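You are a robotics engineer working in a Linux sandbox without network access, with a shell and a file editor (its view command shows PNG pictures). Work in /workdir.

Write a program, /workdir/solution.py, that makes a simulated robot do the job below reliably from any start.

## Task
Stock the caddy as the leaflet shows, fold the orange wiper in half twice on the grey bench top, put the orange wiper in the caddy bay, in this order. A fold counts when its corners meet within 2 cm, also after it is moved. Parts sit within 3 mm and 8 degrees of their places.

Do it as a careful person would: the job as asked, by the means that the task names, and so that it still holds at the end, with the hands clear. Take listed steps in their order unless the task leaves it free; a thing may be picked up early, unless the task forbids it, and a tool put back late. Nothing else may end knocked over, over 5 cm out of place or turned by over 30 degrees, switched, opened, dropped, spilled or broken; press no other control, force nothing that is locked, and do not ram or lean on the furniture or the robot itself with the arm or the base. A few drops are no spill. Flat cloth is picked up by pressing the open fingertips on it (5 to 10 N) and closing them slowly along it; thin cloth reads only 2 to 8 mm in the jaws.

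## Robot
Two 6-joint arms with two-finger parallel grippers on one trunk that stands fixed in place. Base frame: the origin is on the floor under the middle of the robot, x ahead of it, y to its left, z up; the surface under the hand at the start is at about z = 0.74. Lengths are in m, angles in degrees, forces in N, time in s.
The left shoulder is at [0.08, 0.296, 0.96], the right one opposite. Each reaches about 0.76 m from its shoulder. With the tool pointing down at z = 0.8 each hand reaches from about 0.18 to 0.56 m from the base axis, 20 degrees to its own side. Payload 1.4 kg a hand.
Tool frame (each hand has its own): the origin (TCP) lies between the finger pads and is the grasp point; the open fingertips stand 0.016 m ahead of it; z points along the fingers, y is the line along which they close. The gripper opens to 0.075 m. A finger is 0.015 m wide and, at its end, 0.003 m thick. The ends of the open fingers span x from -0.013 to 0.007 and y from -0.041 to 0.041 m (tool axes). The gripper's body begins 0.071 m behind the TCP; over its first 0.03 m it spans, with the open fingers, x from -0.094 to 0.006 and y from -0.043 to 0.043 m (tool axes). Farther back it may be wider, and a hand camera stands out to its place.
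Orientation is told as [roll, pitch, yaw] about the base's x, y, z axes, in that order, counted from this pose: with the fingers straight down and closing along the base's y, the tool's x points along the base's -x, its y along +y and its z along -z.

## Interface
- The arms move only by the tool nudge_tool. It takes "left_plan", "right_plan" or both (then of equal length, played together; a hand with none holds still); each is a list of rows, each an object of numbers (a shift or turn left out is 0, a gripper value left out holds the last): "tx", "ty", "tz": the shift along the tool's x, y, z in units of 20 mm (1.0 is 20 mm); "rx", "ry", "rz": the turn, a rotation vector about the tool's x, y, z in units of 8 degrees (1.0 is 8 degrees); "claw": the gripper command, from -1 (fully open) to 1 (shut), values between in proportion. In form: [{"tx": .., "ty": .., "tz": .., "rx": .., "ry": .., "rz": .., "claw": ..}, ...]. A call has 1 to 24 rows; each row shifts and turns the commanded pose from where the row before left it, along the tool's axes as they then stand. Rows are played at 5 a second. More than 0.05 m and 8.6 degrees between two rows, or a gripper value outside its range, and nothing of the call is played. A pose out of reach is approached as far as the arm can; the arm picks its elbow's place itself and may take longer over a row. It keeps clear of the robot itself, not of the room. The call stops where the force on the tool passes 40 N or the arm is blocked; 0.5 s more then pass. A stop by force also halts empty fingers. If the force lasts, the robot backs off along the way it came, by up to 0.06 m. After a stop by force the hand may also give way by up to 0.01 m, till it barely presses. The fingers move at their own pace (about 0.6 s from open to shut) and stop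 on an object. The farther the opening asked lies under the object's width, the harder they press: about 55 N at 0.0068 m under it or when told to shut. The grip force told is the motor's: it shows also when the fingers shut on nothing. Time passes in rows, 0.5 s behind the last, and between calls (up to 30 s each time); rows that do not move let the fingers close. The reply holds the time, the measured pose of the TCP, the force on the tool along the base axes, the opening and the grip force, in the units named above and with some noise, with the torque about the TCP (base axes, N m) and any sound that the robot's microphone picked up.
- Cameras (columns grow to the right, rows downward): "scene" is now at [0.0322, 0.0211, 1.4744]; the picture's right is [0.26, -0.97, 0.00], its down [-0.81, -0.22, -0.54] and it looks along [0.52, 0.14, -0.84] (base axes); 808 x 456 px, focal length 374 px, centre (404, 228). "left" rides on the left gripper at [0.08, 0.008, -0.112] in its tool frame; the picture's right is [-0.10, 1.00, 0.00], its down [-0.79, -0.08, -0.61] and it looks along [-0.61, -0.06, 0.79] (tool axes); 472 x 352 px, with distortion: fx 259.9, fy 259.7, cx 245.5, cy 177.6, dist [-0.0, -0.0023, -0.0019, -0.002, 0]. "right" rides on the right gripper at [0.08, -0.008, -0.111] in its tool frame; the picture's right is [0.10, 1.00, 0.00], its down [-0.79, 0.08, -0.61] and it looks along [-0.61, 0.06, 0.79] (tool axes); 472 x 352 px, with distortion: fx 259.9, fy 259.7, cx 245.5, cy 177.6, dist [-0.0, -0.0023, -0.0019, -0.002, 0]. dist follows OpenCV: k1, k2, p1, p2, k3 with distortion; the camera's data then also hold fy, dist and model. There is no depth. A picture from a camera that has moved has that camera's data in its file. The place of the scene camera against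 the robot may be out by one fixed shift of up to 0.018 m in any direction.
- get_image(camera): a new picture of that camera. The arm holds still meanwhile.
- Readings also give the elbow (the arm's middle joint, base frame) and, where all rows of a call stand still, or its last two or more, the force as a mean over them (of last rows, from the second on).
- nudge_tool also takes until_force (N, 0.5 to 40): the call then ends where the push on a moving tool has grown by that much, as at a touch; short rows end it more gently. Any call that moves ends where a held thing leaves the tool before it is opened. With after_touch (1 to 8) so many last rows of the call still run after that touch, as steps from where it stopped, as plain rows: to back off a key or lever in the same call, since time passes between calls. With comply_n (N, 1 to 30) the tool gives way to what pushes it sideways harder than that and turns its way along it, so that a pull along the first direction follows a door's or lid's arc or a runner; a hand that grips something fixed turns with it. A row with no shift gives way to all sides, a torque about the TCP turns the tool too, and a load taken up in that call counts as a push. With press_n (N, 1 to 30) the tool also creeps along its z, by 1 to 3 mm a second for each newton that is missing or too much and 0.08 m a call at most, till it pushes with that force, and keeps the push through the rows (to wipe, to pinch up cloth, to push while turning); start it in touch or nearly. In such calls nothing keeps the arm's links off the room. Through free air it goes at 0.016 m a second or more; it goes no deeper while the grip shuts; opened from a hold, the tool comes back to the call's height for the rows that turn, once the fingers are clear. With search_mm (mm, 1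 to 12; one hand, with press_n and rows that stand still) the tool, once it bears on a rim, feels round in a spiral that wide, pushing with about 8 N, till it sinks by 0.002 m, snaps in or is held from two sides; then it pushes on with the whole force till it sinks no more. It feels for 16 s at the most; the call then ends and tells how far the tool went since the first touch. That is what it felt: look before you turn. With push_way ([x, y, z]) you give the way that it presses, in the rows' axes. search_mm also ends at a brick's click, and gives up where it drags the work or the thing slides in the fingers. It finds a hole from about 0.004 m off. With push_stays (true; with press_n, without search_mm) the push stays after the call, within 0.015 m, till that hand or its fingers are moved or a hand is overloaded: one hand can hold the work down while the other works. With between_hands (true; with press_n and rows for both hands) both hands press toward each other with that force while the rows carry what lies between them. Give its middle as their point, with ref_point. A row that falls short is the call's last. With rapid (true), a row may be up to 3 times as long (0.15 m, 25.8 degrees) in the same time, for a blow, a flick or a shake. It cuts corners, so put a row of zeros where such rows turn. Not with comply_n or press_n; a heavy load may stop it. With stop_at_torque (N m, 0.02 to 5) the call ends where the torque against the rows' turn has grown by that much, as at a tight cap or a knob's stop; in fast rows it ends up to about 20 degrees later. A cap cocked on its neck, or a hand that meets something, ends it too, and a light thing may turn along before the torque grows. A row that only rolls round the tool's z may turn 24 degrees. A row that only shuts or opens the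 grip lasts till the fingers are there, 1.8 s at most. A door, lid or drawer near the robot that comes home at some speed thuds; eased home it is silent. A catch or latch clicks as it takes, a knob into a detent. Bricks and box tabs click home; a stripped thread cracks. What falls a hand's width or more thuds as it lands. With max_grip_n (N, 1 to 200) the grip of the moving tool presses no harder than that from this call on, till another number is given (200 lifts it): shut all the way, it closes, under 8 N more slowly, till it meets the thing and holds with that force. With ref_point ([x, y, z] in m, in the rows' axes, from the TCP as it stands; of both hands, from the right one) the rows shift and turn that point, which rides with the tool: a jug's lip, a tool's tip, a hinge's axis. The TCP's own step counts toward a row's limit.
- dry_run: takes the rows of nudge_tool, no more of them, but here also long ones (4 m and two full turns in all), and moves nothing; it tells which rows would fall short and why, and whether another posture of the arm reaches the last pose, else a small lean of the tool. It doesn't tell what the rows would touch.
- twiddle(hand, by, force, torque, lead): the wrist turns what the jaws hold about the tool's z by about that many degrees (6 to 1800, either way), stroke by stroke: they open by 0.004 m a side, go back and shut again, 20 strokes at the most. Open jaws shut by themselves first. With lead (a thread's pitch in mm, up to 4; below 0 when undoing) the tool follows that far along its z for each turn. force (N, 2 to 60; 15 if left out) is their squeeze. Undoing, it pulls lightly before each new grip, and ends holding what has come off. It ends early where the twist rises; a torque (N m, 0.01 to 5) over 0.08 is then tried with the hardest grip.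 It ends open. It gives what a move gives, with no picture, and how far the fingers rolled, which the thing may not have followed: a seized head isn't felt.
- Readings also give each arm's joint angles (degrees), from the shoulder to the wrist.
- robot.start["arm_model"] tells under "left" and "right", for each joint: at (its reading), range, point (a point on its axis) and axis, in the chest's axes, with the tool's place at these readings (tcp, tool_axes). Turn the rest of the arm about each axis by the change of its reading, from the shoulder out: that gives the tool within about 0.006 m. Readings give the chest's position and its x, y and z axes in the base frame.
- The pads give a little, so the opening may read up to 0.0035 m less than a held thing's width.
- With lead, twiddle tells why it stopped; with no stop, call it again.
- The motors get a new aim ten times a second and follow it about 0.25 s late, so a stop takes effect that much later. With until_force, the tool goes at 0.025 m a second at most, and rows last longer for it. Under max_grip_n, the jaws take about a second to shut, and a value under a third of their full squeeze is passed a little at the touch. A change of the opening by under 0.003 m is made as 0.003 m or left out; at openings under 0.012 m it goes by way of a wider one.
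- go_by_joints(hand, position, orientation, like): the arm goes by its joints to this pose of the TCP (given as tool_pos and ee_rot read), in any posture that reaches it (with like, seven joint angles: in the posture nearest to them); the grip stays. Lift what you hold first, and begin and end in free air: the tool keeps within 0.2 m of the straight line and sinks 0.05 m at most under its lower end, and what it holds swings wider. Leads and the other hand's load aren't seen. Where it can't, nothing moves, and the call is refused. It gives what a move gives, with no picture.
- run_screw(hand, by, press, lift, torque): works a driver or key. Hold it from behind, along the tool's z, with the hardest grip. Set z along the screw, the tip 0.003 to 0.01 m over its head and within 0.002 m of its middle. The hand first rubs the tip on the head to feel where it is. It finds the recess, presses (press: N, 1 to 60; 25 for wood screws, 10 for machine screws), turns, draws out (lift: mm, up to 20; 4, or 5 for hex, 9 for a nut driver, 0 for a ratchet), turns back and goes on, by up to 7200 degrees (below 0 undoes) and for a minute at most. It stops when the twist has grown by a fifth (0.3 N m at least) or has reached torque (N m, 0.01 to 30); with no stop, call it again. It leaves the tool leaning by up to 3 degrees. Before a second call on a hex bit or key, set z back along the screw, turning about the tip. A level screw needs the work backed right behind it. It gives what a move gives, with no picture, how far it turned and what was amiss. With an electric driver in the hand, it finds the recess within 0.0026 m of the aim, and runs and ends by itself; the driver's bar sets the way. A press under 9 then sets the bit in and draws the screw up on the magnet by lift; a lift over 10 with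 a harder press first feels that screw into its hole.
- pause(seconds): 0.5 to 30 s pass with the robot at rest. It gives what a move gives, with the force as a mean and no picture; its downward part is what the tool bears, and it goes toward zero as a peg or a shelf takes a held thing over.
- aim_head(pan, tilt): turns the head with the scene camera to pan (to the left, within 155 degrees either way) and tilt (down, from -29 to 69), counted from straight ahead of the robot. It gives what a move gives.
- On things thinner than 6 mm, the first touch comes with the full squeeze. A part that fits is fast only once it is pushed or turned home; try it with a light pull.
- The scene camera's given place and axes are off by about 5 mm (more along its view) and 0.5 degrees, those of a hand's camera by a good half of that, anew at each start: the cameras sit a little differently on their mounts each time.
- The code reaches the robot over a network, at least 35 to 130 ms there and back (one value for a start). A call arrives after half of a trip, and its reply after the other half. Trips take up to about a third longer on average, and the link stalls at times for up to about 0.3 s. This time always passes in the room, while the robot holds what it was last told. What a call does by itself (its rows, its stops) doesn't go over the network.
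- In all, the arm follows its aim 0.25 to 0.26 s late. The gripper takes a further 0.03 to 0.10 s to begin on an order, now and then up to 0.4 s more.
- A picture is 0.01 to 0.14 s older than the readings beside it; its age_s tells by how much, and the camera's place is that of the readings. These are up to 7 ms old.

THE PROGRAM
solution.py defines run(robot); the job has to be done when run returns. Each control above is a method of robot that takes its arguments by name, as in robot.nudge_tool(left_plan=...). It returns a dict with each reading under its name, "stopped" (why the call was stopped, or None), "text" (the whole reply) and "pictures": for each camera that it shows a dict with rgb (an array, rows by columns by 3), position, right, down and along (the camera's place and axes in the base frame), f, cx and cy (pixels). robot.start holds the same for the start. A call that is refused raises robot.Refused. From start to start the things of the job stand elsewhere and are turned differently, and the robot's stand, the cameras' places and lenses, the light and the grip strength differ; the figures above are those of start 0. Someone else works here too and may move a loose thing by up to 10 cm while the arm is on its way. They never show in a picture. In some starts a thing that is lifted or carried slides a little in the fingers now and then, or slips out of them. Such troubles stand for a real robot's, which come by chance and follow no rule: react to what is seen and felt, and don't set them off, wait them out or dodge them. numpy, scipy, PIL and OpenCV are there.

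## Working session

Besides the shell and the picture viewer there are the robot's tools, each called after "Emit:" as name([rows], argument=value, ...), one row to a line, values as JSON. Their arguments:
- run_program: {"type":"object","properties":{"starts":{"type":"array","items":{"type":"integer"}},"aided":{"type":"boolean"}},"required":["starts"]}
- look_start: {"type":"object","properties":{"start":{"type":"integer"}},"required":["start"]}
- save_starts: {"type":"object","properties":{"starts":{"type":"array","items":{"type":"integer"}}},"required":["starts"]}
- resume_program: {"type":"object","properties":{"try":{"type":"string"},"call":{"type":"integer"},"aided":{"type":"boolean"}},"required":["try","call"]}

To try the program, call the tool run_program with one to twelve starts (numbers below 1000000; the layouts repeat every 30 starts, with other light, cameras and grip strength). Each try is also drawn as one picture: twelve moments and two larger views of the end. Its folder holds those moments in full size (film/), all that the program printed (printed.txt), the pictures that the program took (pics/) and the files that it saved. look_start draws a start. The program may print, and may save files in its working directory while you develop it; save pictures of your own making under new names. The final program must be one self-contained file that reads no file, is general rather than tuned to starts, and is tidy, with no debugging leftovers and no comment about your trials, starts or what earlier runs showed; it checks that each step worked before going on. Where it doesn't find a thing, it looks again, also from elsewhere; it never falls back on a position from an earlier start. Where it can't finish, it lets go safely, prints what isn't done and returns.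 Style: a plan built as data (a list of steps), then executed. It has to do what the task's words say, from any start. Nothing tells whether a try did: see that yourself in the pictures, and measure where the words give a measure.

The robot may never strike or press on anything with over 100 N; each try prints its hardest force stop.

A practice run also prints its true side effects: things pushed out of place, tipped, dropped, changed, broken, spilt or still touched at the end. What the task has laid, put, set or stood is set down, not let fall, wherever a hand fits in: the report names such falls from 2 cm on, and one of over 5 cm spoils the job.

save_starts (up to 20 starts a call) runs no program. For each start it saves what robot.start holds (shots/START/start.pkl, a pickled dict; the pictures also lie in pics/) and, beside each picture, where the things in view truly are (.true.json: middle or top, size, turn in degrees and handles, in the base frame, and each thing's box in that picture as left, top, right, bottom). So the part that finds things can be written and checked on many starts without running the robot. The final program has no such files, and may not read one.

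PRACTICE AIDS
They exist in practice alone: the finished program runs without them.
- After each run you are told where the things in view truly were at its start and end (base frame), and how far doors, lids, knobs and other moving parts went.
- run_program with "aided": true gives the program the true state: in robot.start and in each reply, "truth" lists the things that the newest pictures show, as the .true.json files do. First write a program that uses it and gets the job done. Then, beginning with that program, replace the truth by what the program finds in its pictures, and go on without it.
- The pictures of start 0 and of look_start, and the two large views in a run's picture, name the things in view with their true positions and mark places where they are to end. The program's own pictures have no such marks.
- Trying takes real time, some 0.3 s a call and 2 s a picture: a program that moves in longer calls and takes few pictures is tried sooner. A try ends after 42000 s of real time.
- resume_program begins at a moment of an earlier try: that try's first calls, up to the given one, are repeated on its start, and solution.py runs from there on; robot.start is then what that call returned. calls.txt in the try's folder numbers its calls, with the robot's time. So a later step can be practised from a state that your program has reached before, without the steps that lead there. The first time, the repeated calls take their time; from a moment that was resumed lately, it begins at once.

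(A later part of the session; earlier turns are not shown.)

View /workdir/view/m0.png

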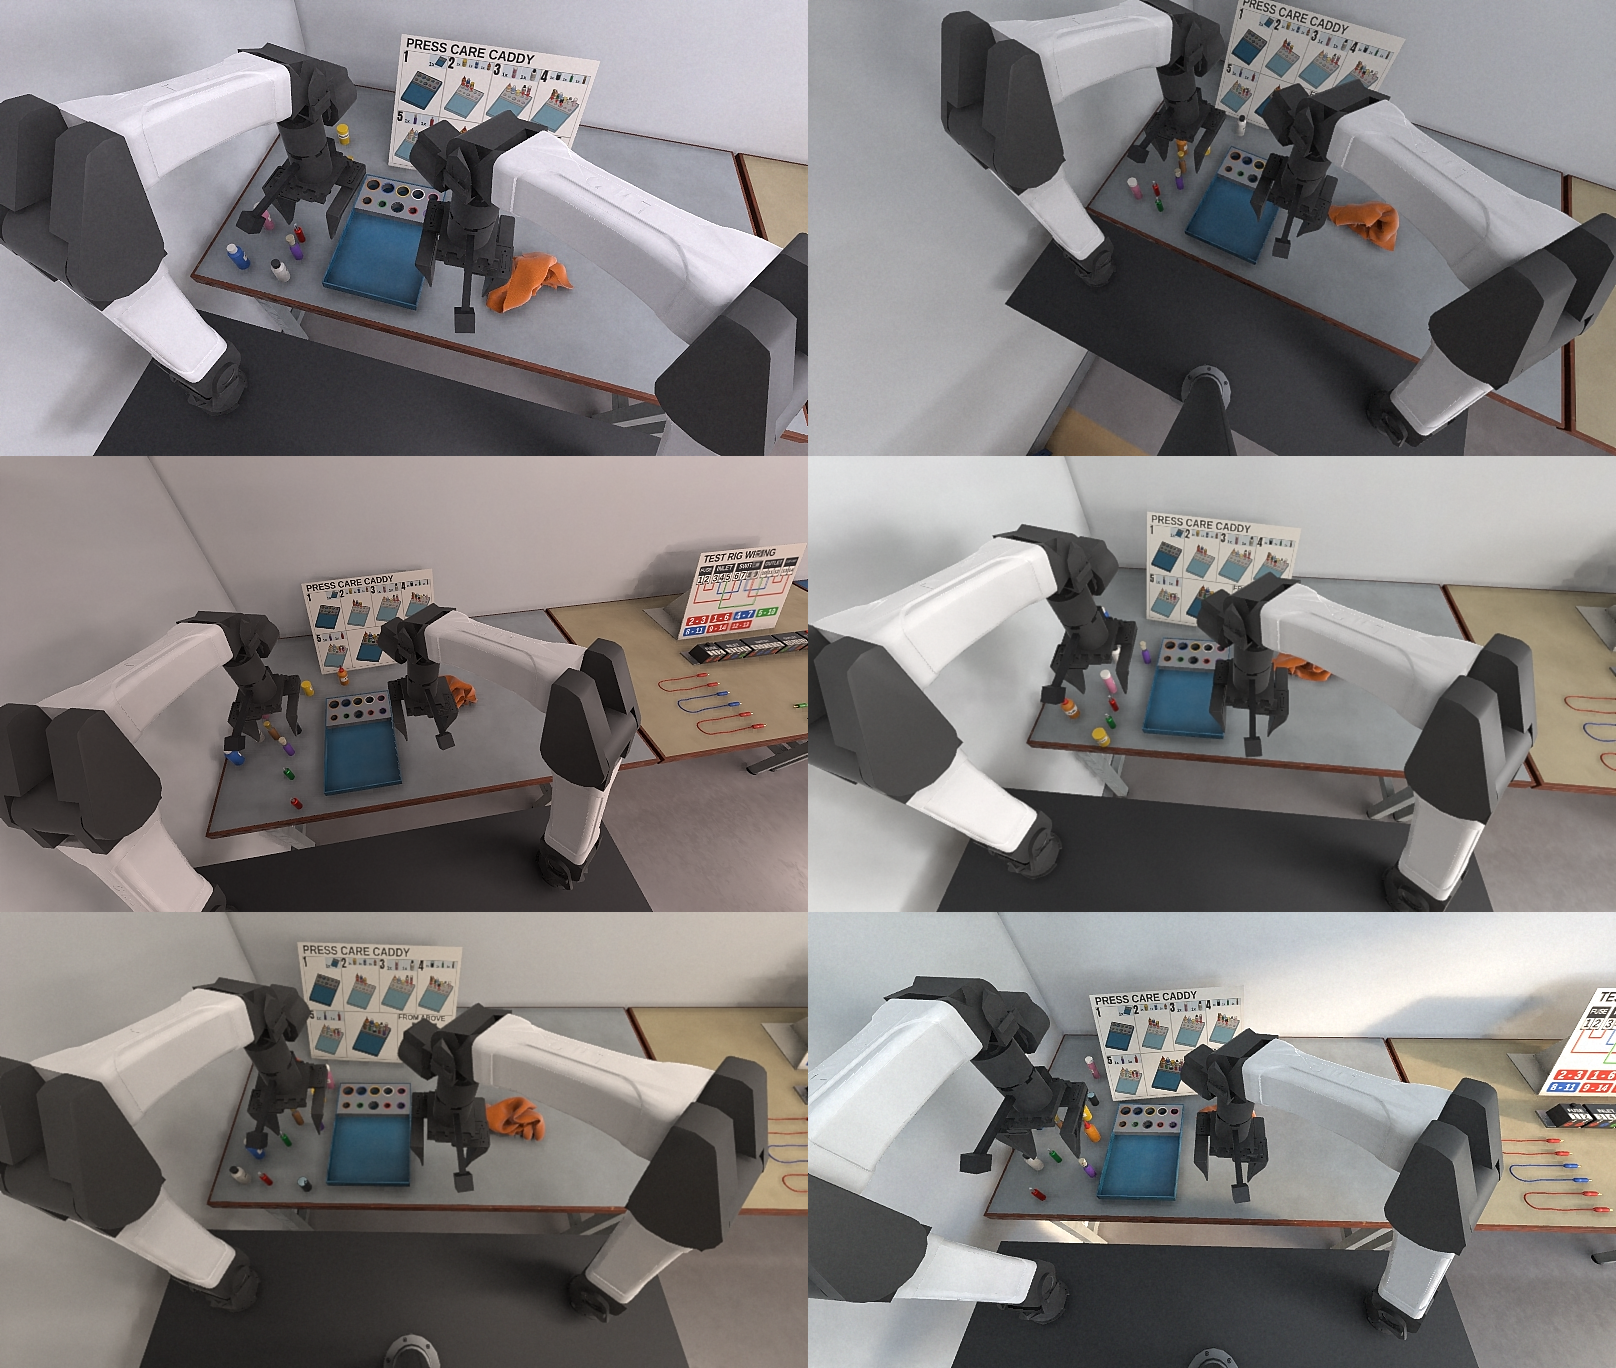

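View /workdir/view/m4.png

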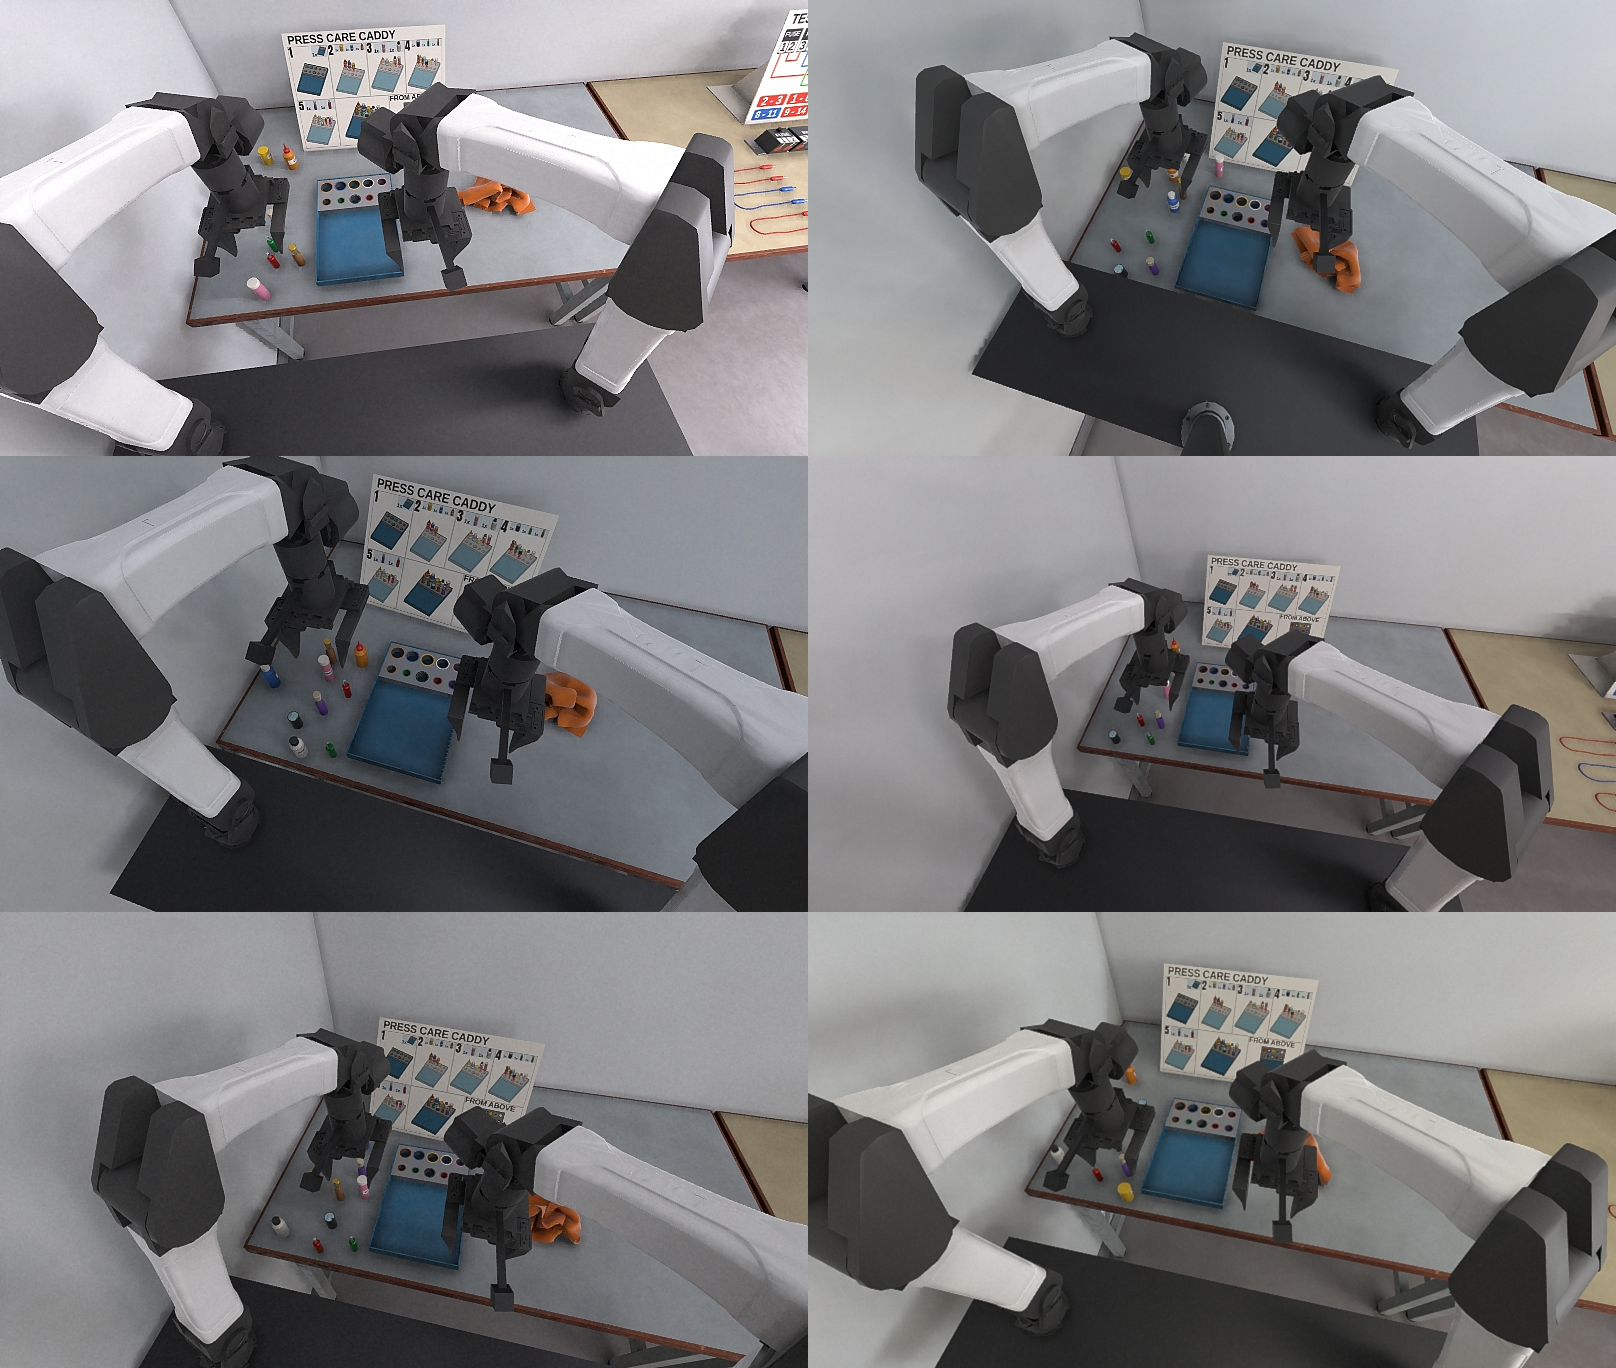

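```bash
cd /workdir; mkdir -p dev; cat > solution.py <<'EOF'
import numpy as np, os, sys, time, pickle
from scipy.spatial.transform import Rotation as Rot
R0=np.diag([-1.,1,-1])
def rpy2R(r): return Rot.from_euler('xyz',r,degrees=True).as_matrix()@R0
def show(tag,r,h):
    print(tag, r['time'], r[h+'_tool_pos'], r[h+'_ee_rot'], r[h+'_contact_force'], r[h+'_joint angles'], r['stopped'], list(r['pictures'].keys()) if 'pictures' in r else None)
def run(robot):
    print(os.getcwd(), sys.path, [a for a in dir(robot) if not a.startswith('_')])
    print(robot.start.keys())
    print(robot.start.get('truth'))
    r=robot.nudge_tool(left_plan=[{}]); print(r['text']); print(r.keys())
    for i in range(3):
        r=robot.nudge_tool(left_plan=[{}]); show('zero',r,'left')
    for i in range(3):
        r=robot.nudge_tool(left_plan=[{'tz':-1}]); show('up',r,'left')
    for i in range(5):
        r=robot.nudge_tool(left_plan=[{'ty':0.1}]); show('y2mm',r,'left')
    for i in range(5):
        r=robot.nudge_tool(left_plan=[{'ty':-0.1}]); show('y-2mm',r,'left')
    for i in range(5):
        r=robot.nudge_tool(left_plan=[{'tx':-0.1}]); show('x2mm',r,'left')
    for i in range(5):
        r=robot.nudge_tool(left_plan=[{'tx':0.1}]); show('x-2mm',r,'left')
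    r=robot.go_by_joints(hand='right',position=[0.25,-0.45,1.0],orientation=[0,0,0]); print(r['text'])
    r=robot.go_by_joints(hand='left',position=[0.25,0.5,1.0],orientation=[0,0,0]); show('gbj',r,'left')
    r=robot.aim_head(pan=10,tilt=45); print(r['text'])
    r=robot.get_image(camera='scene'); print(r['text']); print(r.keys())
    for p,o in [([0.62,0.13,0.97],[0,-25,0]),([0.70,0.13,0.93],[0,-30,0]),([0.70,0.20,0.93],[0,-30,0]),([0.70,0.06,0.93],[0,-30,0]),([0.55,0.155,0.90],[0,20,0]),([0.55,0.155,0.84],[0,0,0])]:
        try:
            r=robot.go_by_joints(hand='left',position=p,orientation=o); show('gbj',r,'left')
            r=robot.get_image(camera='left')
        except robot.Refused as e: print('refused',e)
    print(robot.dry_run(left_plan=[{'tx':-20}])['text'])
EOF
```

```text
(no output)
```

Emit:
run_program(starts=[0], aided=true)

```text
start 0: the program ran to its end; ended at 27 s after 38 calls; force stops 0; side effects: none; picture: runs/004_start0/film.png
truly, at the start (base frame, m): spirit bottle middle [0.304, 0.44, 0.778], turned 89.0 degrees; grease pot middle [0.709, 0.355, 0.764], turned -65.0 degrees; polish bottle middle [0.298, 0.344, 0.774], turned 88.0 degrees; swab tube middle [0.407, 0.429, 0.78], turned 78.0 degrees; brass brush middle [0.587, 0.288, 0.781], turned -69.0 degrees; go gauge middle [0.465, 0.403, 0.773], turned -94.0 degrees; loupe middle [0.537, 0.34, 0.761], turned -34.0 degrees; no-go gauge middle [0.393, 0.343, 0.773], turned -64.0 degrees; bristle brush middle [0.352, 0.333, 0.781], turned -68.0 degrees; orange wiper middle [0.424, -0.151, 0.764], its own corners [[0.425, -0.152, 0.741], [0.429, -0.251, 0.747], [0.478, -0.137, 0.753], [0.371, -0.069, 0.741]], 18% lying open; grey bench top top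 [0.598, -0.06, 0.74], turned -90.0 degrees; caddy bay top [0.398, 0.155, 0.744], turned -90.0 degrees; care caddy middle [0.448, 0.155, 0.752], turned -90.0 degrees
truly, at the end (base frame, m): oil bottle middle [0.612, 0.344, 0.784], turned -157.0 degrees; spirit bottle middle [0.304, 0.44, 0.778], turned 89.0 degrees; grease pot middle [0.709, 0.355, 0.764], turned -65.0 degrees; polish bottle middle [0.298, 0.344, 0.774], turned 88.0 degrees; swab tube middle [0.407, 0.429, 0.78], turned 78.0 degrees; brass brush middle [0.587, 0.288, 0.781], turned -69.0 degrees; go gauge middle [0.465, 0.403, 0.773], turned -94.0 degrees; loupe middle [0.537, 0.34, 0.761], turned -34.0 degrees; no-go gauge middle [0.393, 0.343, 0.773], turned -64.0 degrees; bristle brush middle [0.352, 0.333, 0.781], turned -68.0 degrees; orange wiper middle [0.424, -0.151, 0.764], its own corners [[0.425, -0.152, 0.741], [0.429, -0.251, 0.747], [0.478, -0.137, 0.753], [0.371, -0.069, 0.741]], 18% lying open; grey bench top top [0.598, -0.06, 0.74], turned -90.0 degrees; caddy bay top [0.398, 0.155, 0.744], turned -90.0 degrees
0.6, 11.1] None []
x-2mm 20.0 [0.32, 0.2412, 1.0217] [0.5, -0.4, -0.1] [0.8, 0.6, 0.6] [11.3, 8.6, 0.0, 85.7, 85.4, 90.6, 11.1] None []
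x-2mm 20.8 [0.3185, 0.2406, 1.0213] [0.5, -0.2, -0.1] [0.6, -0.5, 1.4] [11.4, 8.4, 0.0, 86.0, 85.4, 90.6, 11.3] None []
x-2mm 21.6 [0.3161, 0.2411, 1.0211] [0.6, -0.1, -0.1] [1.2, 0.2, 0.1] [11.4, 8.0, 0.0, 86.6, 85.4, 90.6, 11.3] None []
time: 23.3
left_tool_pos: [0.3161, 0.241, 1.0211]
left_ee_rot: [0.6, -0.1, -0.2]
left_contact_force: [0.8, -0.1, 0.5]
left_ft_torque: [-0.03, -0.03, -0.03]
left_opening: 0.075
left_grip_force: 0.1
left_joint angles: [11.4, 8.0, 0.0, 86.6, 85.4, 90.6, 11.3]
left_elbow: [0.116, 0.289, 1.2211]
right_tool_pos: [0.2527, -0.4527, 0.9995]
right_ee_rot: [-0.6, 0.0, -0.1]
right_contact_force: [0.3, -0.1, -0.4]
right_ft_torque: [-0.03, -0.02, -0.03]
right_opening: 0.075
right_grip_force: 0.0
right_joint angles: [-32.5, 1.9, 0.0, 98.3, 79.5, 90.5, -32.4]
right_elbow: [0.084, -0.315, 1.2241]
chest position: [-0.0, 0.0, 0.96]
chest axes: [[1.0, -0.0001, 0.0], [0.0001, 1.0, 0.0], [0.0, 0.0, 1.0]]
head pan, tilt: [15.1, 57.5]
gbj 24.7 [0.2689, 0.4866, 0.9996] [0.6, 0.0, -4.5] [3.4, -2.1, -0.2] [-35.7, 8.5, 0.0, 91.0, 80.1, 90.5, -40.2] None []
time: 25.9
left_tool_pos: [0.268, 0.4862, 0.9994]
left_ee_rot: [0.5, 0.0, -4.4]
left_contact_force: [1.1, -2.5, 0.7]
left_ft_torque: [0.02, 0.0, 0.0]
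left_opening: 0.075
left_grip_force: 0.1
left_joint angles: [-35.8, 8.4, 0.0, 91.2, 80.2, 90.3, -40.2]
left_elbow: [0.1069, 0.3338, 1.2209]
right_tool_pos: [0.2519, -0.4525, 0.9995]
right_ee_rot: [-0.4, 0.1, -0.1]
right_contact_force: [0.6, 0.8, 0.0]
right_ft_torque: [-0.02, -0.02, -0.01]
right_opening: 0.075
right_grip_force: 0.2
right_joint angles: [-32.6, 1.9, 0.0, 98.3, 79.7, 90.5, -32.5]
right_elbow: [0.084, -0.315, 1.2241]
the left forearm leant on something, up to 16 N
chest position: [0.0002, -0.0005, 0.96]
chest axes: [[1.0, 0.0, -0.0003], [0.0, 1.0, 0.0005], [0.0003, -0.0005, 1.0]]
head pan, tilt: [10.0, 45.0]
taken
dict_keys(['stopped', 'text', 'taken', 'truth', 'pictures'])
refused it found no way there; nothing moved
refused it found no way there; nothing moved
refused it found no way there; nothing moved
refused it found no way there; nothing moved
refused it found no way there; nothing moved
refused it found no way there; nothing moved
left hand would fall short: row 1 (row 1: joint 4 at its end (1 is at the shoulder); short by 0.288 m and 0.0 degrees; no clear posture reaches the last pose from here)
```

```bash
cd /workdir; ls -R runs/004_start0 | head -40; cut -c1-600 runs/004_start0/printed.txt | head -60; cat runs/004_start0/calls.txt | tail -14
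```

```text
runs/004_start0:
calls.txt
film
film.png
pics
printed.txt
solution.py

runs/004_start0/film:
00_0s.png
01_6s.png
02_6s.png
03_11s.png
04_11s.png
05_17s.png
06_17s.png
07_23s.png
08_23s.png
09_26s.png
10_26s.png
11_27s.png

runs/004_start0/pics:
000_left.json
000_left.png
000_right.json
000_right.png
000_scene.json
000_scene.png
035_scene.json
035_scene.png
dict_keys(['stopped', 'text', 'time', 'left_tool_pos', 'left_ee_rot', 'left_contact_force', 'left_ft_torque', 'left_opening', 'left_grip_force', 'left_joint angles', 'left_elbow', 'right_tool_pos', 'right_ee_rot', 'right_contact_force', 'right_ft_torque', 'right_opening', 'right_grip_force', 'right_joint angles', 'right_elbow', 'chest position', 'chest axes', 'head pan, tilt', 'truth', 'pictures', 'arm_model'])
[{'name': 'spirit bottle', 'centre': [0.304, 0.44, 0.778], 'size': [0.028, 0.028, 0.075], 'yaw': 89.0, 'tilt': 0, 'foot_top_z': [0.74, 0.815]}, {'name': 'grease pot', 'centre': [0.709, 0.355, 0.764], 'size': [0.029, 0.029, 0.049], 'yaw': -65.0, 'tilt': 0, 'foot_top_z': [0.74, 0.789]}, {'name': 'polish bottle', 'centre': [0.298, 0.344, 0.774], 'size': [0.026, 0.026, 0.069], 'yaw': 88.0, 'tilt': 0, 'foot_top_z': [0.74, 0.809]}, {'name': 'swab tube', 'centre': [0.407, 0.429, 0.78], 'size': [0.023, 0.023, 0.08], 'yaw': 78.0, 'tilt': 0, 'foot_top_z': [0.74, 0.82]}, {'name': 'brass brush', 'centre':
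time: 0.8
left_tool_pos: [0.3145, 0.2414, 0.9617]
left_ee_rot: [0.5, -0.4, 0.0]
left_contact_force: [0.1, -0.6, 0.5]
left_mean force: [0.32, 0.33, 0.07]
left_ft_torque: [0.01, -0.01, 0.0]
left_opening: 0.075
left_grip_force: 0.1
left_joint angles: [11.4, 6.9, 0.0, 101.4, 71.4, 90.6, 11.4]
left_elbow: [0.1111, 0.29, 1.2219]
right_tool_pos: [0.273, -0.0098, 0.9618]
right_ee_rot: [0.1, -0.2, 0.1]
right_contact_force: [-0.5, -1.2, 0.2]
right_mean force: [-0.12, 0.14, -0.01]
right_ft_torque: [0.01, -0.02, -0.01]
right_opening: 0.075
right_grip_force: 0.1
right_joint angles: [48.5, 25.7, 0.0, 77.0, 77.0, 90.1, 48.4]
right_elbow: [0.1492, -0.1989, 1.1981]
left joints allow a turn about the tool's z of: [140.0, -110.0]
chest position: [-0.0, 0.0, 0.96]
chest axes: [[1.0, 0.0, 0.0], [0.0, 1.0, 0.0], [0.0, 0.0, 1.0]]
head pan, tilt: [15.1, 57.5]
dict_keys(['stopped', 'text', 'time', 'left_tool_pos', 'left_ee_rot', 'left_contact_force', 'left_mean force', 'left_ft_torque', 'left_opening', 'left_grip_force', 'left_joint angles', 'left_elbow', 'right_tool_pos', 'right_ee_rot', 'right_contact_force', 'right_mean force', 'right_ft_torque', 'right_opening', 'right_grip_force', 'right_joint angles', 'right_elbow', "left joints allow a turn about the tool's z of", 'chest position', 'chest axes', 'head pan, tilt', 'truth', 'pictures'])
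zero 1.6 [0.3145, 0.2414, 0.9617] [0.5, -0.4, 0.0] [-0.4, -0.2, 0.3] [11.4, 6.9, 0.0, 101.4, 71.4, 90.6, 11.4] None []
zero 2.4 [0.3145, 0.2414, 0.9617] [0.5, -0.4, 0.0] [0.0, -0.2, 0.3] [11.4, 6.9, 0.0, 101.4, 71.4, 90.6, 11.4] None []
zero 3.1 [0.3145, 0.2414, 0.9617] [0.5, -0.4, 0.0] [0.4, -0.1, 0.1] [11.4, 6.9, 0.0, 101.4, 71.4, 90.6, 11.4] None []
up 4.1 [0.3129, 0.2413, 0.9788] [0.6, 0.1, -0.1] [-0.7, 1.1, -1.3] [11.5, 6.9, 0.0, 97.6, 75.8, 90.6, 11.4] None []
up 4.9 [0.3135, 0.2409, 1.0004] [0.5, -0.2, -0.1] [-1.9, 0.7, 0.2] [11.6, 6.8, 0.0, 92.7, 80.4, 90.6, 11.5] None []
up 5.7 [0.313, 0.2409, 1.0225] [0.4, -0.7, -0.1] [-1.0, 0.9, -0.3] [11.6, 6.9, 0.0, 87.5, 85.0, 90.6, 11.5] None []
y2mm 6.5 [0.3134, 0.2416, 1.0225] [0.4, -0.7, 0.1] [-0.2, -0.4, -0.5] [11.4, 6.9, 0.0, 87.5, 85.0, 90.6, 11.5] None []
y2mm 7.3 [0.3135, 0.243, 1.0227] [0.4, -0.7, 0.1] [-1.1, -1.0, 0.4] [11.1, 6.8, 0.0, 87.5, 85.0, 90.6, 11.2] None []
y2mm 8.1 [0.3137, 0.246, 1.0224] [0.5, -0.6, 0.1] [-0.4, 0.0, -1.9] [10.5, 6.9, 0.0, 87.5, 85.1, 90.6, 10.6] None []
y2mm 8.9 [0.314, 0.2475, 1.0227] [0.5, -0.6, 0.1] [-1.3, -0.4, -0.7] [10.3, 6.9, 0.0, 87.5, 85.1, 90.6, 10.4] None []
y2mm 9.7 [0.3148, 0.2496, 1.0226] [0.5, -0.7, 0.1] [-0.2, -1.2, -0.4] [9.9, 6.9, 0.0, 87.5, 85.1, 90.6, 10.0] None []
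y-2mm 10.5 [0.3144, 0.2488, 1.0224] [0.5, -0.7, 0.0] [0.8, -0.9, 0.0] [10.1, 6.9, 0.0, 87.5, 85.1, 90.6, 10.0] None []
y-2mm 11.3 [0.3143, 0.248, 1.0226] [0.5, -0.7, -0.1] [0.8, 0.2, 0.2] [10.2, 6.9, 0.0, 87.5, 85.1, 90.6, 10.1] None []
y-2mm 12.1 [0.3137, 0.2461, 1.0227] [0.5, -0.6, -0.2] [0.4, 0.5, -0.5] [10.6, 6.9, 0.0, 87.5, 85.2, 90.6, 10.4] None []
y-2mm 12.8 [0.3136, 0.244, 1.0225] [0.5, -0.6, -0.2] [-0.3, -0.1, -0.4] [11.0, 6.9, 0.0, 87.5, 85.1, 90.6, 10.8] None []
y-2mm 13.6 [0.3131, 0.2421, 1.0224] [0.5, -0.6, -0.2] [-0.1, 0.6, -0.5] [11.3, 6.9, 0.0, 87.5, 85.1, 90.6, 11.2] None []
x2mm 14.4 [0.3142, 0.2424, 1.0214] [0.5, -0.4, -0.1] [-2.3, -0.2, -1.3] [11.3, 7.3, 0.0, 87.3, 85.1, 90.6, 11.1] None []
x2mm 15.2 [0.3158, 0.2421, 1.0214] [0.5, -0.4, -0.1] [-2.0, 0.7, -0.3] [11.3, 7.6, 0.0, 86.9, 85.1, 90.6, 11.1] None []
x2mm 16.0 [0.3178, 0.2417, 1.0214] [0.5, -0.5, -0.1] [-0.9, 0.0, -1.1] [11.3, 8.0, 0.0, 86.4, 85.1, 90.6, 11.1] None []
x2mm 16.8 [0.32, 0.2412, 1.0223] [0.5, -0.6, -0.1] [0.1, 0.5, -0.3] [11.2, 8.4, 0.0, 85.7, 85.3, 90.6, 11.1] None []
x2mm 17.6 [0.3207, 0.2414, 1.0213] [0.5, -0.4, -0.1] [-1.6, -0.5, -1.0] [11.2, 8.7, 0.0, 85.7, 85.3, 90.6, 11.1] None []
x-2mm 18.4 [0.3205, 0.2413, 1.0215] [0.5, -0.4, -0.1] [-0.2, -0.2, 0.1] [11.2, 8.7, 0.0, 85.7, 85.3, 90.6, 11.1] None []
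x-2mm 19.2 [0.3202, 0.2415, 1.0216] [0.5, -0.4, -0.1] [0.1, 0.4, -0.1] [11.2, 8.7, 0.0, 85.7, 85.4, 90.6, 11.1] None []
x-2mm 20.0 [0.32, 0.2412, 1.0217] [0.5, -0.4, -0.1] [0.8, 0.6, 0.6] [11.3, 8.6, 0.0, 85.7, 85.4, 90.6, 11.1] None []
x-2mm 20.8 [0.3185, 0.2406, 1.0213] [0.5, -0.2, -0.1] [0.6, -0.5, 1.4] [11.4, 8.4, 0.0, 86.0, 85.4, 90.6, 11.3] None []
x-2mm 21.6 [0.3161, 0.2411, 1.0211] [0.6, -0.1, -0.1] [1.2, 0.2, 0.1] [11.4, 8.0, 0.0, 86.6, 85.4, 90.6, 11.3] None []
time: 23.3
left_tool_pos: [0.3161, 0.241, 1.0211]
left_ee_rot: [0.6, -0.1, -0.2]
left_contact_force: [0.8, -0.1, 0.5]
left_ft_torque: [-0.03, -0.03, -0.03]
left_opening: 0.075
left_grip_force: 0.1
19 15.2 s nudge_tool
20 16.0 s nudge_tool
21 16.8 s nudge_tool
22 17.6 s nudge_tool
23 18.4 s nudge_tool
24 19.2 s nudge_tool
25 20.0 s nudge_tool
26 20.8 s nudge_tool
27 21.6 s nudge_tool
28 23.3 s go_by_joints
29 24.7 s go_by_joints
30 25.9 s aim_head
31 26.0 s get_image
32 26.7 s dry_run
```

View /workdir/runs/004_start0/film.png

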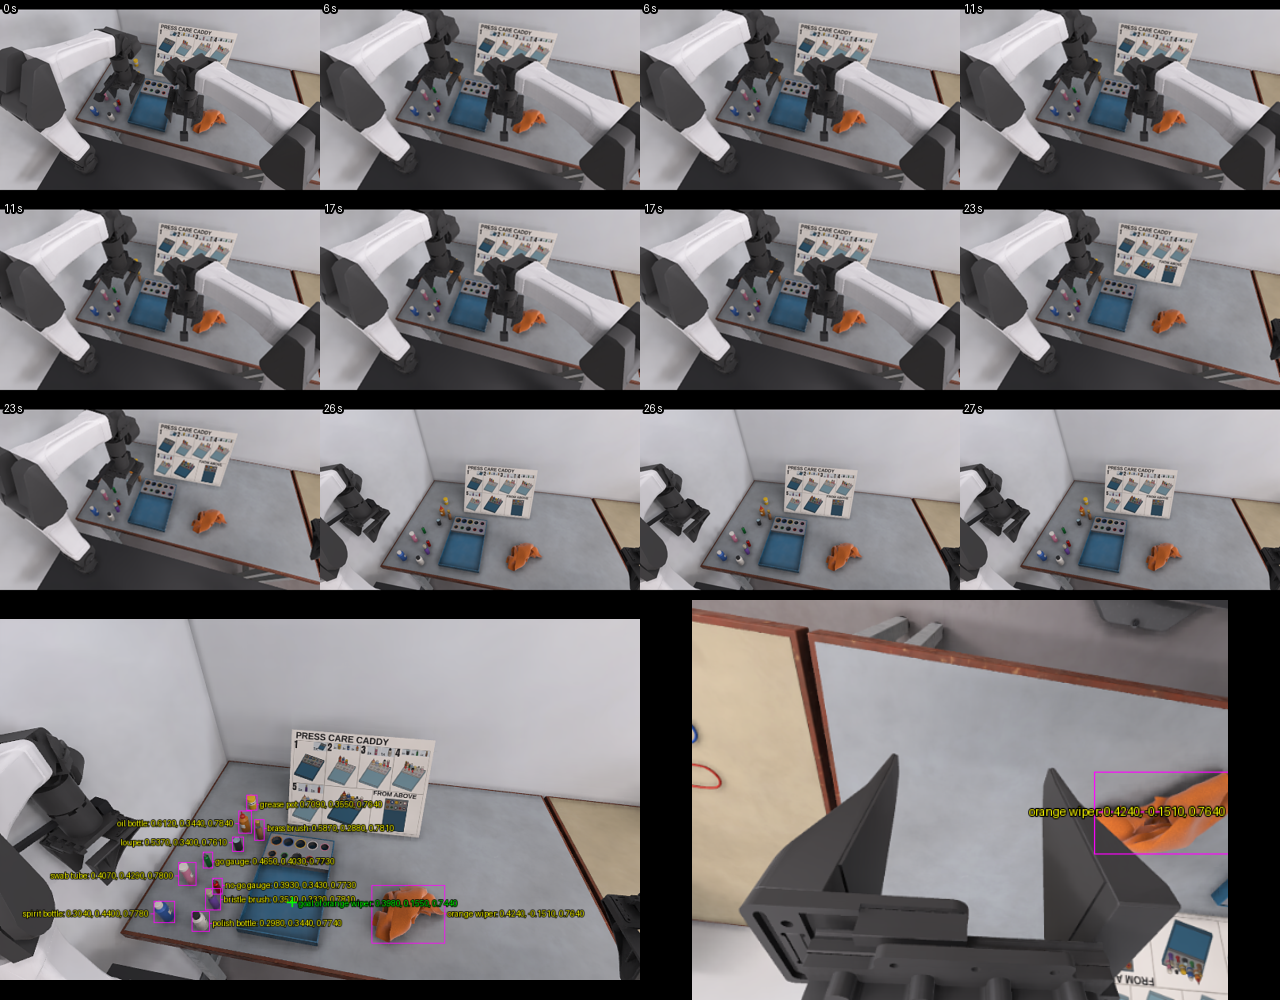

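```bash
cd /workdir; cat > dev/kin.py <<'EOF'
import numpy as np
from scipy.spatial.transform import Rotation as Rot
R_DOWN = np.diag([-1.0, 1.0, -1.0])
SIDE = {"left": 1.0, "right": -1.0}
UPPER, FORE, FORE_BEND, WRIST, HAND, TCP_OFF = 0.264, 0.2522, np.radians(13.76), 0.074, 0.1666, 0.044
LIMITS = np.array([[-148, 173], [-88, 118], [2, 175], [-88, 88], [2, 178], [-118, 118]], float)
def rot_of(rpy): return Rot.from_euler("xyz", rpy, degrees=True).as_matrix() @ R_DOWN
def rpy_of(R): return Rot.from_matrix(R @ R_DOWN).as_euler("xyz", degrees=True)
def tool_rot(yaw, tilt, roll=0.0):
    """Tool axes with the fingers leaning by tilt toward the heading yaw."""
    return rot_of([roll, -tilt, yaw])
def solve_arm(hand, p, R):
    s = SIDE[hand]
    p = np.asarray(p, float); R = np.asarray(R, float)
    x, z = R[..., :, 0], R[..., :, 2]
    base = np.array([0.06, 0.3 * s, 0.96])
    p6 = p - TCP_OFF * x - HAND * z - base
    az = np.arctan2(p6[..., 1], p6[..., 0])
    out = np.stack([np.cos(az), np.sin(az), 0 * az], -1)
    n = np.stack([-np.sin(az), np.cos(az), 0 * az], -1)
    up = np.array([0, 0, 1.0])
    side = np.clip((z * n).sum(-1), -1, 1)
    phi = np.arctan2((z * out).sum(-1), z[..., 2]) % (2 * np.pi)
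    r5 = (p6 * out).sum(-1) - WRIST * np.sin(phi) - 0.02
    h5 = p6[..., 2] - WRIST * np.cos(phi)
    d = np.hypot(r5, h5)
    bend = np.arccos(np.clip((d * d - UPPER**2 - FORE**2) / (2 * UPPER * FORE), -1, 1))
    q2 = np.arctan2(r5, h5) - np.arctan2(FORE * np.sin(bend), UPPER + FORE * np.cos(bend))
    q4 = bend + FORE_BEND
    a6 = -np.cos(phi)[..., None] * out + np.sin(phi)[..., None] * up
    q7 = np.arctan2((np.cross(-a6, x) * z).sum(-1), (-a6 * x).sum(-1))
    q = np.degrees(np.stack([-s * az, q2, q4, phi - q2 - q4, np.pi / 2 + s*np.arcsin(side), -s * q7], -1))
    return q, UPPER + FORE - d
if __name__=='__main__':
    import pickle
    for s in [0,1,5]:
        d=pickle.load(open(f'shots/{s}/start.pkl','rb'))
        for h in SIDE:
            print(np.round(solve_arm(h,d[h+'_tool_pos'],rot_of(d[h+'_ee_rot']))[0],1), d[h+'_joint angles'])
    print(np.round(solve_arm('left',[0.268, 0.4862, 0.9994],rot_of([0.5, 0.0, -4.4]))[0],1),[-35.8, 8.4, 0.0, 91.2, 80.2, 90.3, -40.2])
    print(np.round(solve_arm('right',[0.2527, -0.4527, 0.9995],rot_of([-0.6, 0.0, -0.1]))[0],1),[-32.5, 1.9, 0.0, 98.3, 79.5, 90.5, -32.4])
    for z in (0.75,0.79,0.83,0.87,0.92,1.0,1.1):
        row=[]
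        for t in (-30,-15,0,10,20,30,40,50,60,70,80,90):
            r=np.arange(0.0,0.9,0.005)
            q,m=solve_arm('left',np.stack([0.06+r,0*r+0.3,0*r+z],-1),np.broadcast_to(tool_rot(0,t),(len(r),3,3)))
            ok=(m>0.004)&((q>LIMITS[:,0]+2)&(q<LIMITS[:,1]-2)).all(-1)
            row.append(f'{t}:{r[ok].min():.2f}-{r[ok].max():.2f}' if ok.any() else f'{t}:-')
        print(z,' '.join(row))
EOF
python3 dev/kin.py
```

```text
[ 11.5   6.9 101.3  71.5  90.6  11.5] [11.4, 6.9, 0.0, 101.4, 71.4, 90.6, 11.4]
[48.5 25.7 77.  77.1 90.1 48.4] [48.5, 25.7, 0.0, 77.0, 77.0, 90.1, 48.4]
[ 12.3   8.1 100.   71.9  89.6  12.1] [12.3, 8.0, 0.0, 100.2, 71.8, 89.6, 12.2]
[48.9 26.5 76.  77.5 90.4 48.7] [48.9, 26.5, 0.0, 76.1, 77.4, 90.4, 48.7]
[ 3.8 -1.7 94.9 86.8 89.5  3.7] [3.8, -1.7, 0.0, 94.9, 86.8, 89.5, 3.7]
[47.4 23.6 80.1 76.2 90.3 47.3] [47.4, 23.5, 0.0, 80.2, 76.1, 90.3, 47.3]
[-35.8   8.4  91.1  80.2  90.4 -40.2] [-35.8, 8.4, 0.0, 91.2, 80.2, 90.3, -40.2]
[-32.5   1.9  98.2  79.6  90.5 -32.4] [-32.5, 1.9, 0.0, 98.3, 79.5, 90.5, -32.4]
0.75 -30:0.00-0.35 -15:0.01-0.42 0:0.07-0.48 10:0.11-0.53 20:0.15-0.57 30:0.20-0.61 40:0.24-0.65 50:0.27-0.69 60:0.34-0.71 70:0.43-0.73 80:0.52-0.74 90:0.59-0.74
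0.79 -30:0.00-0.34 -15:0.00-0.42 0:0.04-0.48 10:0.08-0.53 20:0.12-0.57 30:0.18-0.61 40:0.23-0.65 50:0.27-0.69 60:0.30-0.71 70:0.39-0.74 80:0.49-0.75 90:0.58-0.76
0.83 -30:0.00-0.32 -15:0.00-0.40 0:0.00-0.48 10:0.00-0.52 20:0.04-0.56 30:0.08-0.60 40:0.19-0.65 50:0.25-0.68 60:0.30-0.71 70:0.33-0.74 80:0.45-0.76 90:0.56-0.77
0.87 -30:0.00-0.29 -15:0.00-0.38 0:0.00-0.47 10:0.01-0.51 20:0.02-0.55 30:0.06-0.59 40:0.11-0.64 50:0.15-0.68 60:0.28-0.71 70:0.32-0.74 80:0.39-0.76 90:0.52-0.77
0.92 -30:0.00-0.22 -15:0.00-0.33 0:0.01-0.43 10:0.03-0.48 20:0.03-0.53 30:0.05-0.58 40:0.08-0.62 50:0.13-0.67 60:0.18-0.70 70:0.28-0.73 80:0.34-0.76 90:0.44-0.77
1.0 -30:- -15:- 0:0.11-0.34 10:0.09-0.42 20:0.07-0.48 30:0.06-0.54 40:0.07-0.58 50:0.10-0.63 60:0.12-0.68 70:0.18-0.71 80:0.21-0.74 90:0.30-0.77
1.1 -30:- -15:- 0:- 10:- 20:0.22-0.34 30:0.14-0.46 40:0.10-0.51 50:0.10-0.57 60:0.12-0.62 70:0.14-0.67 80:0.16-0.70 90:0.19-0.73
```

```bash
cd /workdir; cat > dev/explore.py <<'EOF'
import pickle, time
class Bot:
    def __init__(s, robot):
        s.r = robot; s.last = robot.start; s.n=0; s.t0=time.time()
    def pose(s, h): return np.array(s.last[h+'_tool_pos']), rot_of(s.last[h+'_ee_rot'])
    def rows(s, h, way, step=0.04, turn=7.0):
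        p, R = s.pose(h); rows=[]
        for p1,R1 in way:
            p1=np.asarray(p1,float); rv=Rot.from_matrix(R.T@R1).as_rotvec()
            n=int(max(1,np.ceil(np.linalg.norm(p1-p)/step),np.ceil(np.degrees(np.linalg.norm(rv))/turn)))
            d=(p1-p)/n
            for i in range(n):
                t=R.T@d/0.02; w=np.degrees(rv)/n/8
                rows.append(dict(zip(('tx','ty','tz','rx','ry','rz'),map(float,[*t,*w]))))
                R=R@Rot.from_rotvec(rv/n).as_matrix()
            p=p1
        return rows
    def go(s,h,*way,step=0.04,claw=None,**kw):
        rows=s.rows(h,way,step)
        if claw is not None: rows[0]['claw']=claw
        for i in range(0,len(rows),24):
            s.last=s.r.nudge_tool(**{h+'_plan':rows[i:i+24]},**kw)
            if s.last['stopped']: break
        s.show(h)
    def show(s,h):
        r=s.last
        print(f"{time.time()-s.t0:.0f}",r['time'],h,r[h+'_tool_pos'],r[h+'_ee_rot'],r[h+'_contact_force'],r[h+'_opening'],r[h+'_joint angles'],r['stopped'])
    def pic(s,c,tag=''):
        r=s.r.get_image(camera=c); p=r['pictures'][c]
        pickle.dump(dict(pic=p,read={k:v for k,v in s.last.items() if k not in('pictures',)},truth=r.get('truth'),cam=c),open(f'p{s.n:03d}_{c}{tag}.pkl','wb')); s.n+=1
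        return p
EOF
cat > dev/e1.py <<'EOF'
def run(robot):
    b=Bot(robot)
    b.go('right',([0.25,-0.42,0.98],tool_rot(-30,0)))
    b.go('left',([0.2,0.3,0.98],tool_rot(0,0)))
    b.last=robot.aim_head(pan=10,tilt=52)
    b.pic('scene')
    for p,y,t in [([0.55,0.12,0.97],-10,35),([0.70,0.13,0.96],-10,45),([0.74,0.16,0.99],-10,55),([0.72,0.08,0.99],-10,55),([0.72,0.2,0.93],0,50),([0.72,0.1,0.93],-10,50),([0.6,0.155,0.90],-15,30),([0.57,0.155,0.82],-15,30),([0.53,0.155,0.82],-15,10),([0.50,0.155,0.88],-15,0)]:
        print(np.round(solve_arm('left',p,tool_rot(y,t))[0]),solve_arm('left',p,tool_rot(y,t))[1])
        b.go('left',(p,tool_rot(y,t))); b.pic('left')
    b.go('left',([0.3,0.3,0.95],tool_rot(0,0)))
    for p,y,t in [([0.4,-0.15,0.90],0,0),([0.42,-0.15,0.83],0,0)]:
        b.go('right',(p,tool_rot(y,t))); b.pic('right')
EOF
(sed '/^if __name__/,$d' dev/kin.py; cat dev/explore.py dev/e1.py) > solution.py
```

```text
(no output)
```

Emit:
run_program(starts=[0], aided=true)

```text
start 0: the program ran to its end; ended at 24 s after 29 calls; force stops 0; side effects: none; picture: runs/005_start0/film.png
truly, at the start (base frame, m): spirit bottle middle [0.304, 0.44, 0.778], turned 89.0 degrees; grease pot middle [0.709, 0.355, 0.764], turned -65.0 degrees; polish bottle middle [0.298, 0.344, 0.774], turned 88.0 degrees; swab tube middle [0.407, 0.429, 0.78], turned 78.0 degrees; brass brush middle [0.587, 0.288, 0.781], turned -69.0 degrees; go gauge middle [0.465, 0.403, 0.773], turned -94.0 degrees; loupe middle [0.537, 0.34, 0.761], turned -34.0 degrees; no-go gauge middle [0.393, 0.343, 0.773], turned -64.0 degrees; bristle brush middle [0.352, 0.333, 0.781], turned -68.0 degrees; orange wiper middle [0.424, -0.151, 0.764], its own corners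 [[0.425, -0.152, 0.741], [0.429, -0.251, 0.747], [0.478, -0.137, 0.753], [0.371, -0.069, 0.741]], 18% lying open; grey bench top top [0.598, -0.06, 0.74], turned -90.0 degrees; caddy bay top [0.398, 0.155, 0.744], turned -90.0 degrees; care caddy middle [0.448, 0.155, 0.752], turned -90.0 degrees
truly, at the end (base frame, m): oil bottle middle [0.612, 0.344, 0.784], turned -157.0 degrees; spirit bottle middle [0.304, 0.44, 0.778], turned 89.0 degrees; grease pot middle [0.709, 0.355, 0.764], turned -65.0 degrees; polish bottle middle [0.298, 0.344, 0.774], turned 88.0 degrees; swab tube middle [0.407, 0.429, 0.78], turned 78.0 degrees; brass brush middle [0.587, 0.288, 0.781], turned -69.0 degrees; go gauge middle [0.465, 0.403, 0.773], turned -94.0 degrees; loupe middle [0.537, 0.34, 0.761], turned -34.0 degrees; no-go gauge middle [0.393, 0.343, 0.773], turned -64.0 degrees; bristle brush middle [0.352, 0.333, 0.781], turned -68.0 degrees; orange wiper middle [0.424, -0.151, 0.764], its own corners [[0.425, -0.152, 0.741], [0.429, -0.251, 0.747], [0.478, -0.137, 0.753], [0.371, -0.069, 0.741]], 18% lying open; grey bench top top [0.598, -0.06, 0.74], turned -90.0 degrees; caddy bay top [0.398, 0.155, 0.744], turned -90.0 degrees; care caddy middle [0.448, 0.155, 0.752], turned -90.0 degrees; leaflet middle [0.758, 0.01, 0.873], turned -88.0 degrees
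2 2.8 right [0.2453, -0.4162, 0.9779] [-0.4, 0.1, -30.1] [-1.3, 1.1, -0.9] 0.075 [-31.5, -2.0, 0.0, 107.0, 75.1, 90.4, -1.4] None
3 4.2 left [0.2029, 0.2981, 0.9805] [0.4, -0.5, 0.1] [0.5, -0.9, 0.1] 0.075 [1.0, -19.2, 0.0, 120.2, 78.5, 90.4, 1.0] None
[21. 35. 66. 45. 97.  9.] 0.0519689326241351
6 8.1 left [0.5472, 0.1222, 0.9746] [-1.1, -34.8, -9.0] [-2.0, 1.0, -0.1] 0.075 [21.0, 33.8, 0.0, 65.9, 45.9, 95.7, 9.9] None
[16. 68. 14. 53. 94.  4.] -0.026225260656053573
7 9.6 left [0.6602, 0.1266, 0.9679] [-0.2, -43.9, -9.8] [-1.8, 0.6, 0.2] 0.075 [17.0, 63.4, 0.0, 18.7, 54.2, 94.8, 5.2] None
[12. 68. 14. 43. 92.  1.] -0.02613217045994287
8 10.4 left [0.6617, 0.1313, 0.957] [0.2, -42.9, -10.3] [-1.6, 0.0, 0.0] 0.075 [16.5, 64.3, 0.0, 18.9, 54.0, 94.4, 4.5] None
[20. 68. 14. 44. 98.  6.] -0.029176396867582
9 11.3 left [0.6659, 0.1292, 0.9643] [0.0, -44.5, -10.3] [0.5, -0.6, 0.6] 0.075 [16.6, 65.3, 0.0, 16.1, 54.3, 94.4, 4.5] None
[10. 72. 14. 45. 98.  7.] -0.0019238899965751122
10 12.6 left [0.7128, 0.193, 0.9401] [0.1, -49.9, -1.8] [-1.9, -0.3, -1.1] 0.075 [10.6, 68.7, 0.0, 18.2, 43.6, 96.9, 5.7] None
[18. 73. 14. 44. 96.  5.] -0.022363039412297447
11 13.5 left [0.7127, 0.1863, 0.937] [0.1, -49.8, -2.3] [0.7, 0.4, -1.1] 0.075 [11.2, 70.1, 0.0, 16.0, 44.4, 96.9, 5.8] None
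[15. 51. 52. 47. 90.  0.] 0.028539174923160993
12 15.0 left [0.6016, 0.1555, 0.8888] [0.3, -29.6, -14.5] [3.5, -1.6, 0.0] 0.075 [15.1, 52.0, 0.0, 52.5, 45.9, 90.6, 0.5] None
[16. 47. 78. 25. 90.  1.] 0.0787375727426119
13 16.1 left [0.5656, 0.1582, 0.8162] [-0.1, -28.8, -15.3] [2.0, 0.1, 0.4] 0.075 [15.7, 47.0, 0.0, 78.1, 26.1, 90.1, 0.4] None
[17. 58. 54. 58. 90.  2.] 0.031375894790231895
14 17.3 left [0.5317, 0.1515, 0.8301] [0.1, -11.5, -15.3] [-3.2, 0.7, -0.3] 0.075 [17.5, 56.3, 0.0, 54.9, 57.3, 90.5, 2.1] None
[18. 66. 27. 88. 90.  3.] 0.003200923527872379
15 18.7 left [0.5144, 0.1506, 0.8744] [-0.2, -3.2, -15.1] [-3.1, 0.5, -1.4] 0.075 [17.9, 66.0, 0.0, 26.5, 84.3, 90.0, 2.8] None
17 20.8 left [0.2951, 0.2969, 0.9665] [0.9, 3.1, 0.2] [1.2, 0.3, 0.6] 0.075 [1.1, 4.4, 0.0, 103.7, 75.0, 90.8, 1.3] None
18 23.0 right [0.4003, -0.1547, 0.9039] [0.6, -0.5, 0.1] [-2.4, -1.0, -0.4] 0.075 [20.6, 31.8, 0.0, 81.1, 66.4, 89.6, 20.4] None
19 24.1 right [0.4213, -0.1465, 0.8336] [0.4, -0.2, 0.2] [-0.9, -0.6, 0.1] 0.075 [20.7, 41.3, 0.0, 82.0, 56.4, 89.7, 20.5] None
```

```bash
cd /workdir; cat > dev/mont.py <<'EOF'
import sys,pickle,cv2,numpy as np,glob
def load(f):
    if f.endswith('.pkl'):
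        d=pickle.load(open(f,'rb')); im=d['pic']['rgb'][...,::-1]; hand=d['cam']!='scene'
    else:
        im=cv2.imread(f); hand=im.shape[1]<500
    im=np.ascontiguousarray(im[::-1,::-1] if hand else im)
    return im
def mont(fs,out,cols=3,sc=1.0):
    ims=[]
    for f in fs:
        im=load(f) if isinstance(f,str) else f
        im=cv2.resize(im,None,fx=sc,fy=sc,interpolation=cv2.INTER_CUBIC if sc>1 else cv2.INTER_AREA)
        if isinstance(f,str): cv2.putText(im,f.split('/')[-1][:-4],(3,12),0,0.45,(0,255,255),1)
        ims.append(im)
    h=max(i.shape[0] for i in ims); w=max(i.shape[1] for i in ims)
    rows=(len(ims)+cols-1)//cols
    M=np.zeros((rows*h,cols*w,3),np.uint8)
    for k,i in enumerate(ims): M[k//cols*h:k//cols*h+i.shape[0],k%cols*w:k%cols*w+i.shape[1]]=i
    cv2.imwrite(out,M)
if __name__=='__main__':
    mont(sys.argv[3:],'/workdir/view/v.png',int(sys.argv[1]),float(sys.argv[2]))
EOF
python3 dev/mont.py 2 1.8 runs/005_start0/p00[2357]*.pkl
```

```text
(no output)
```

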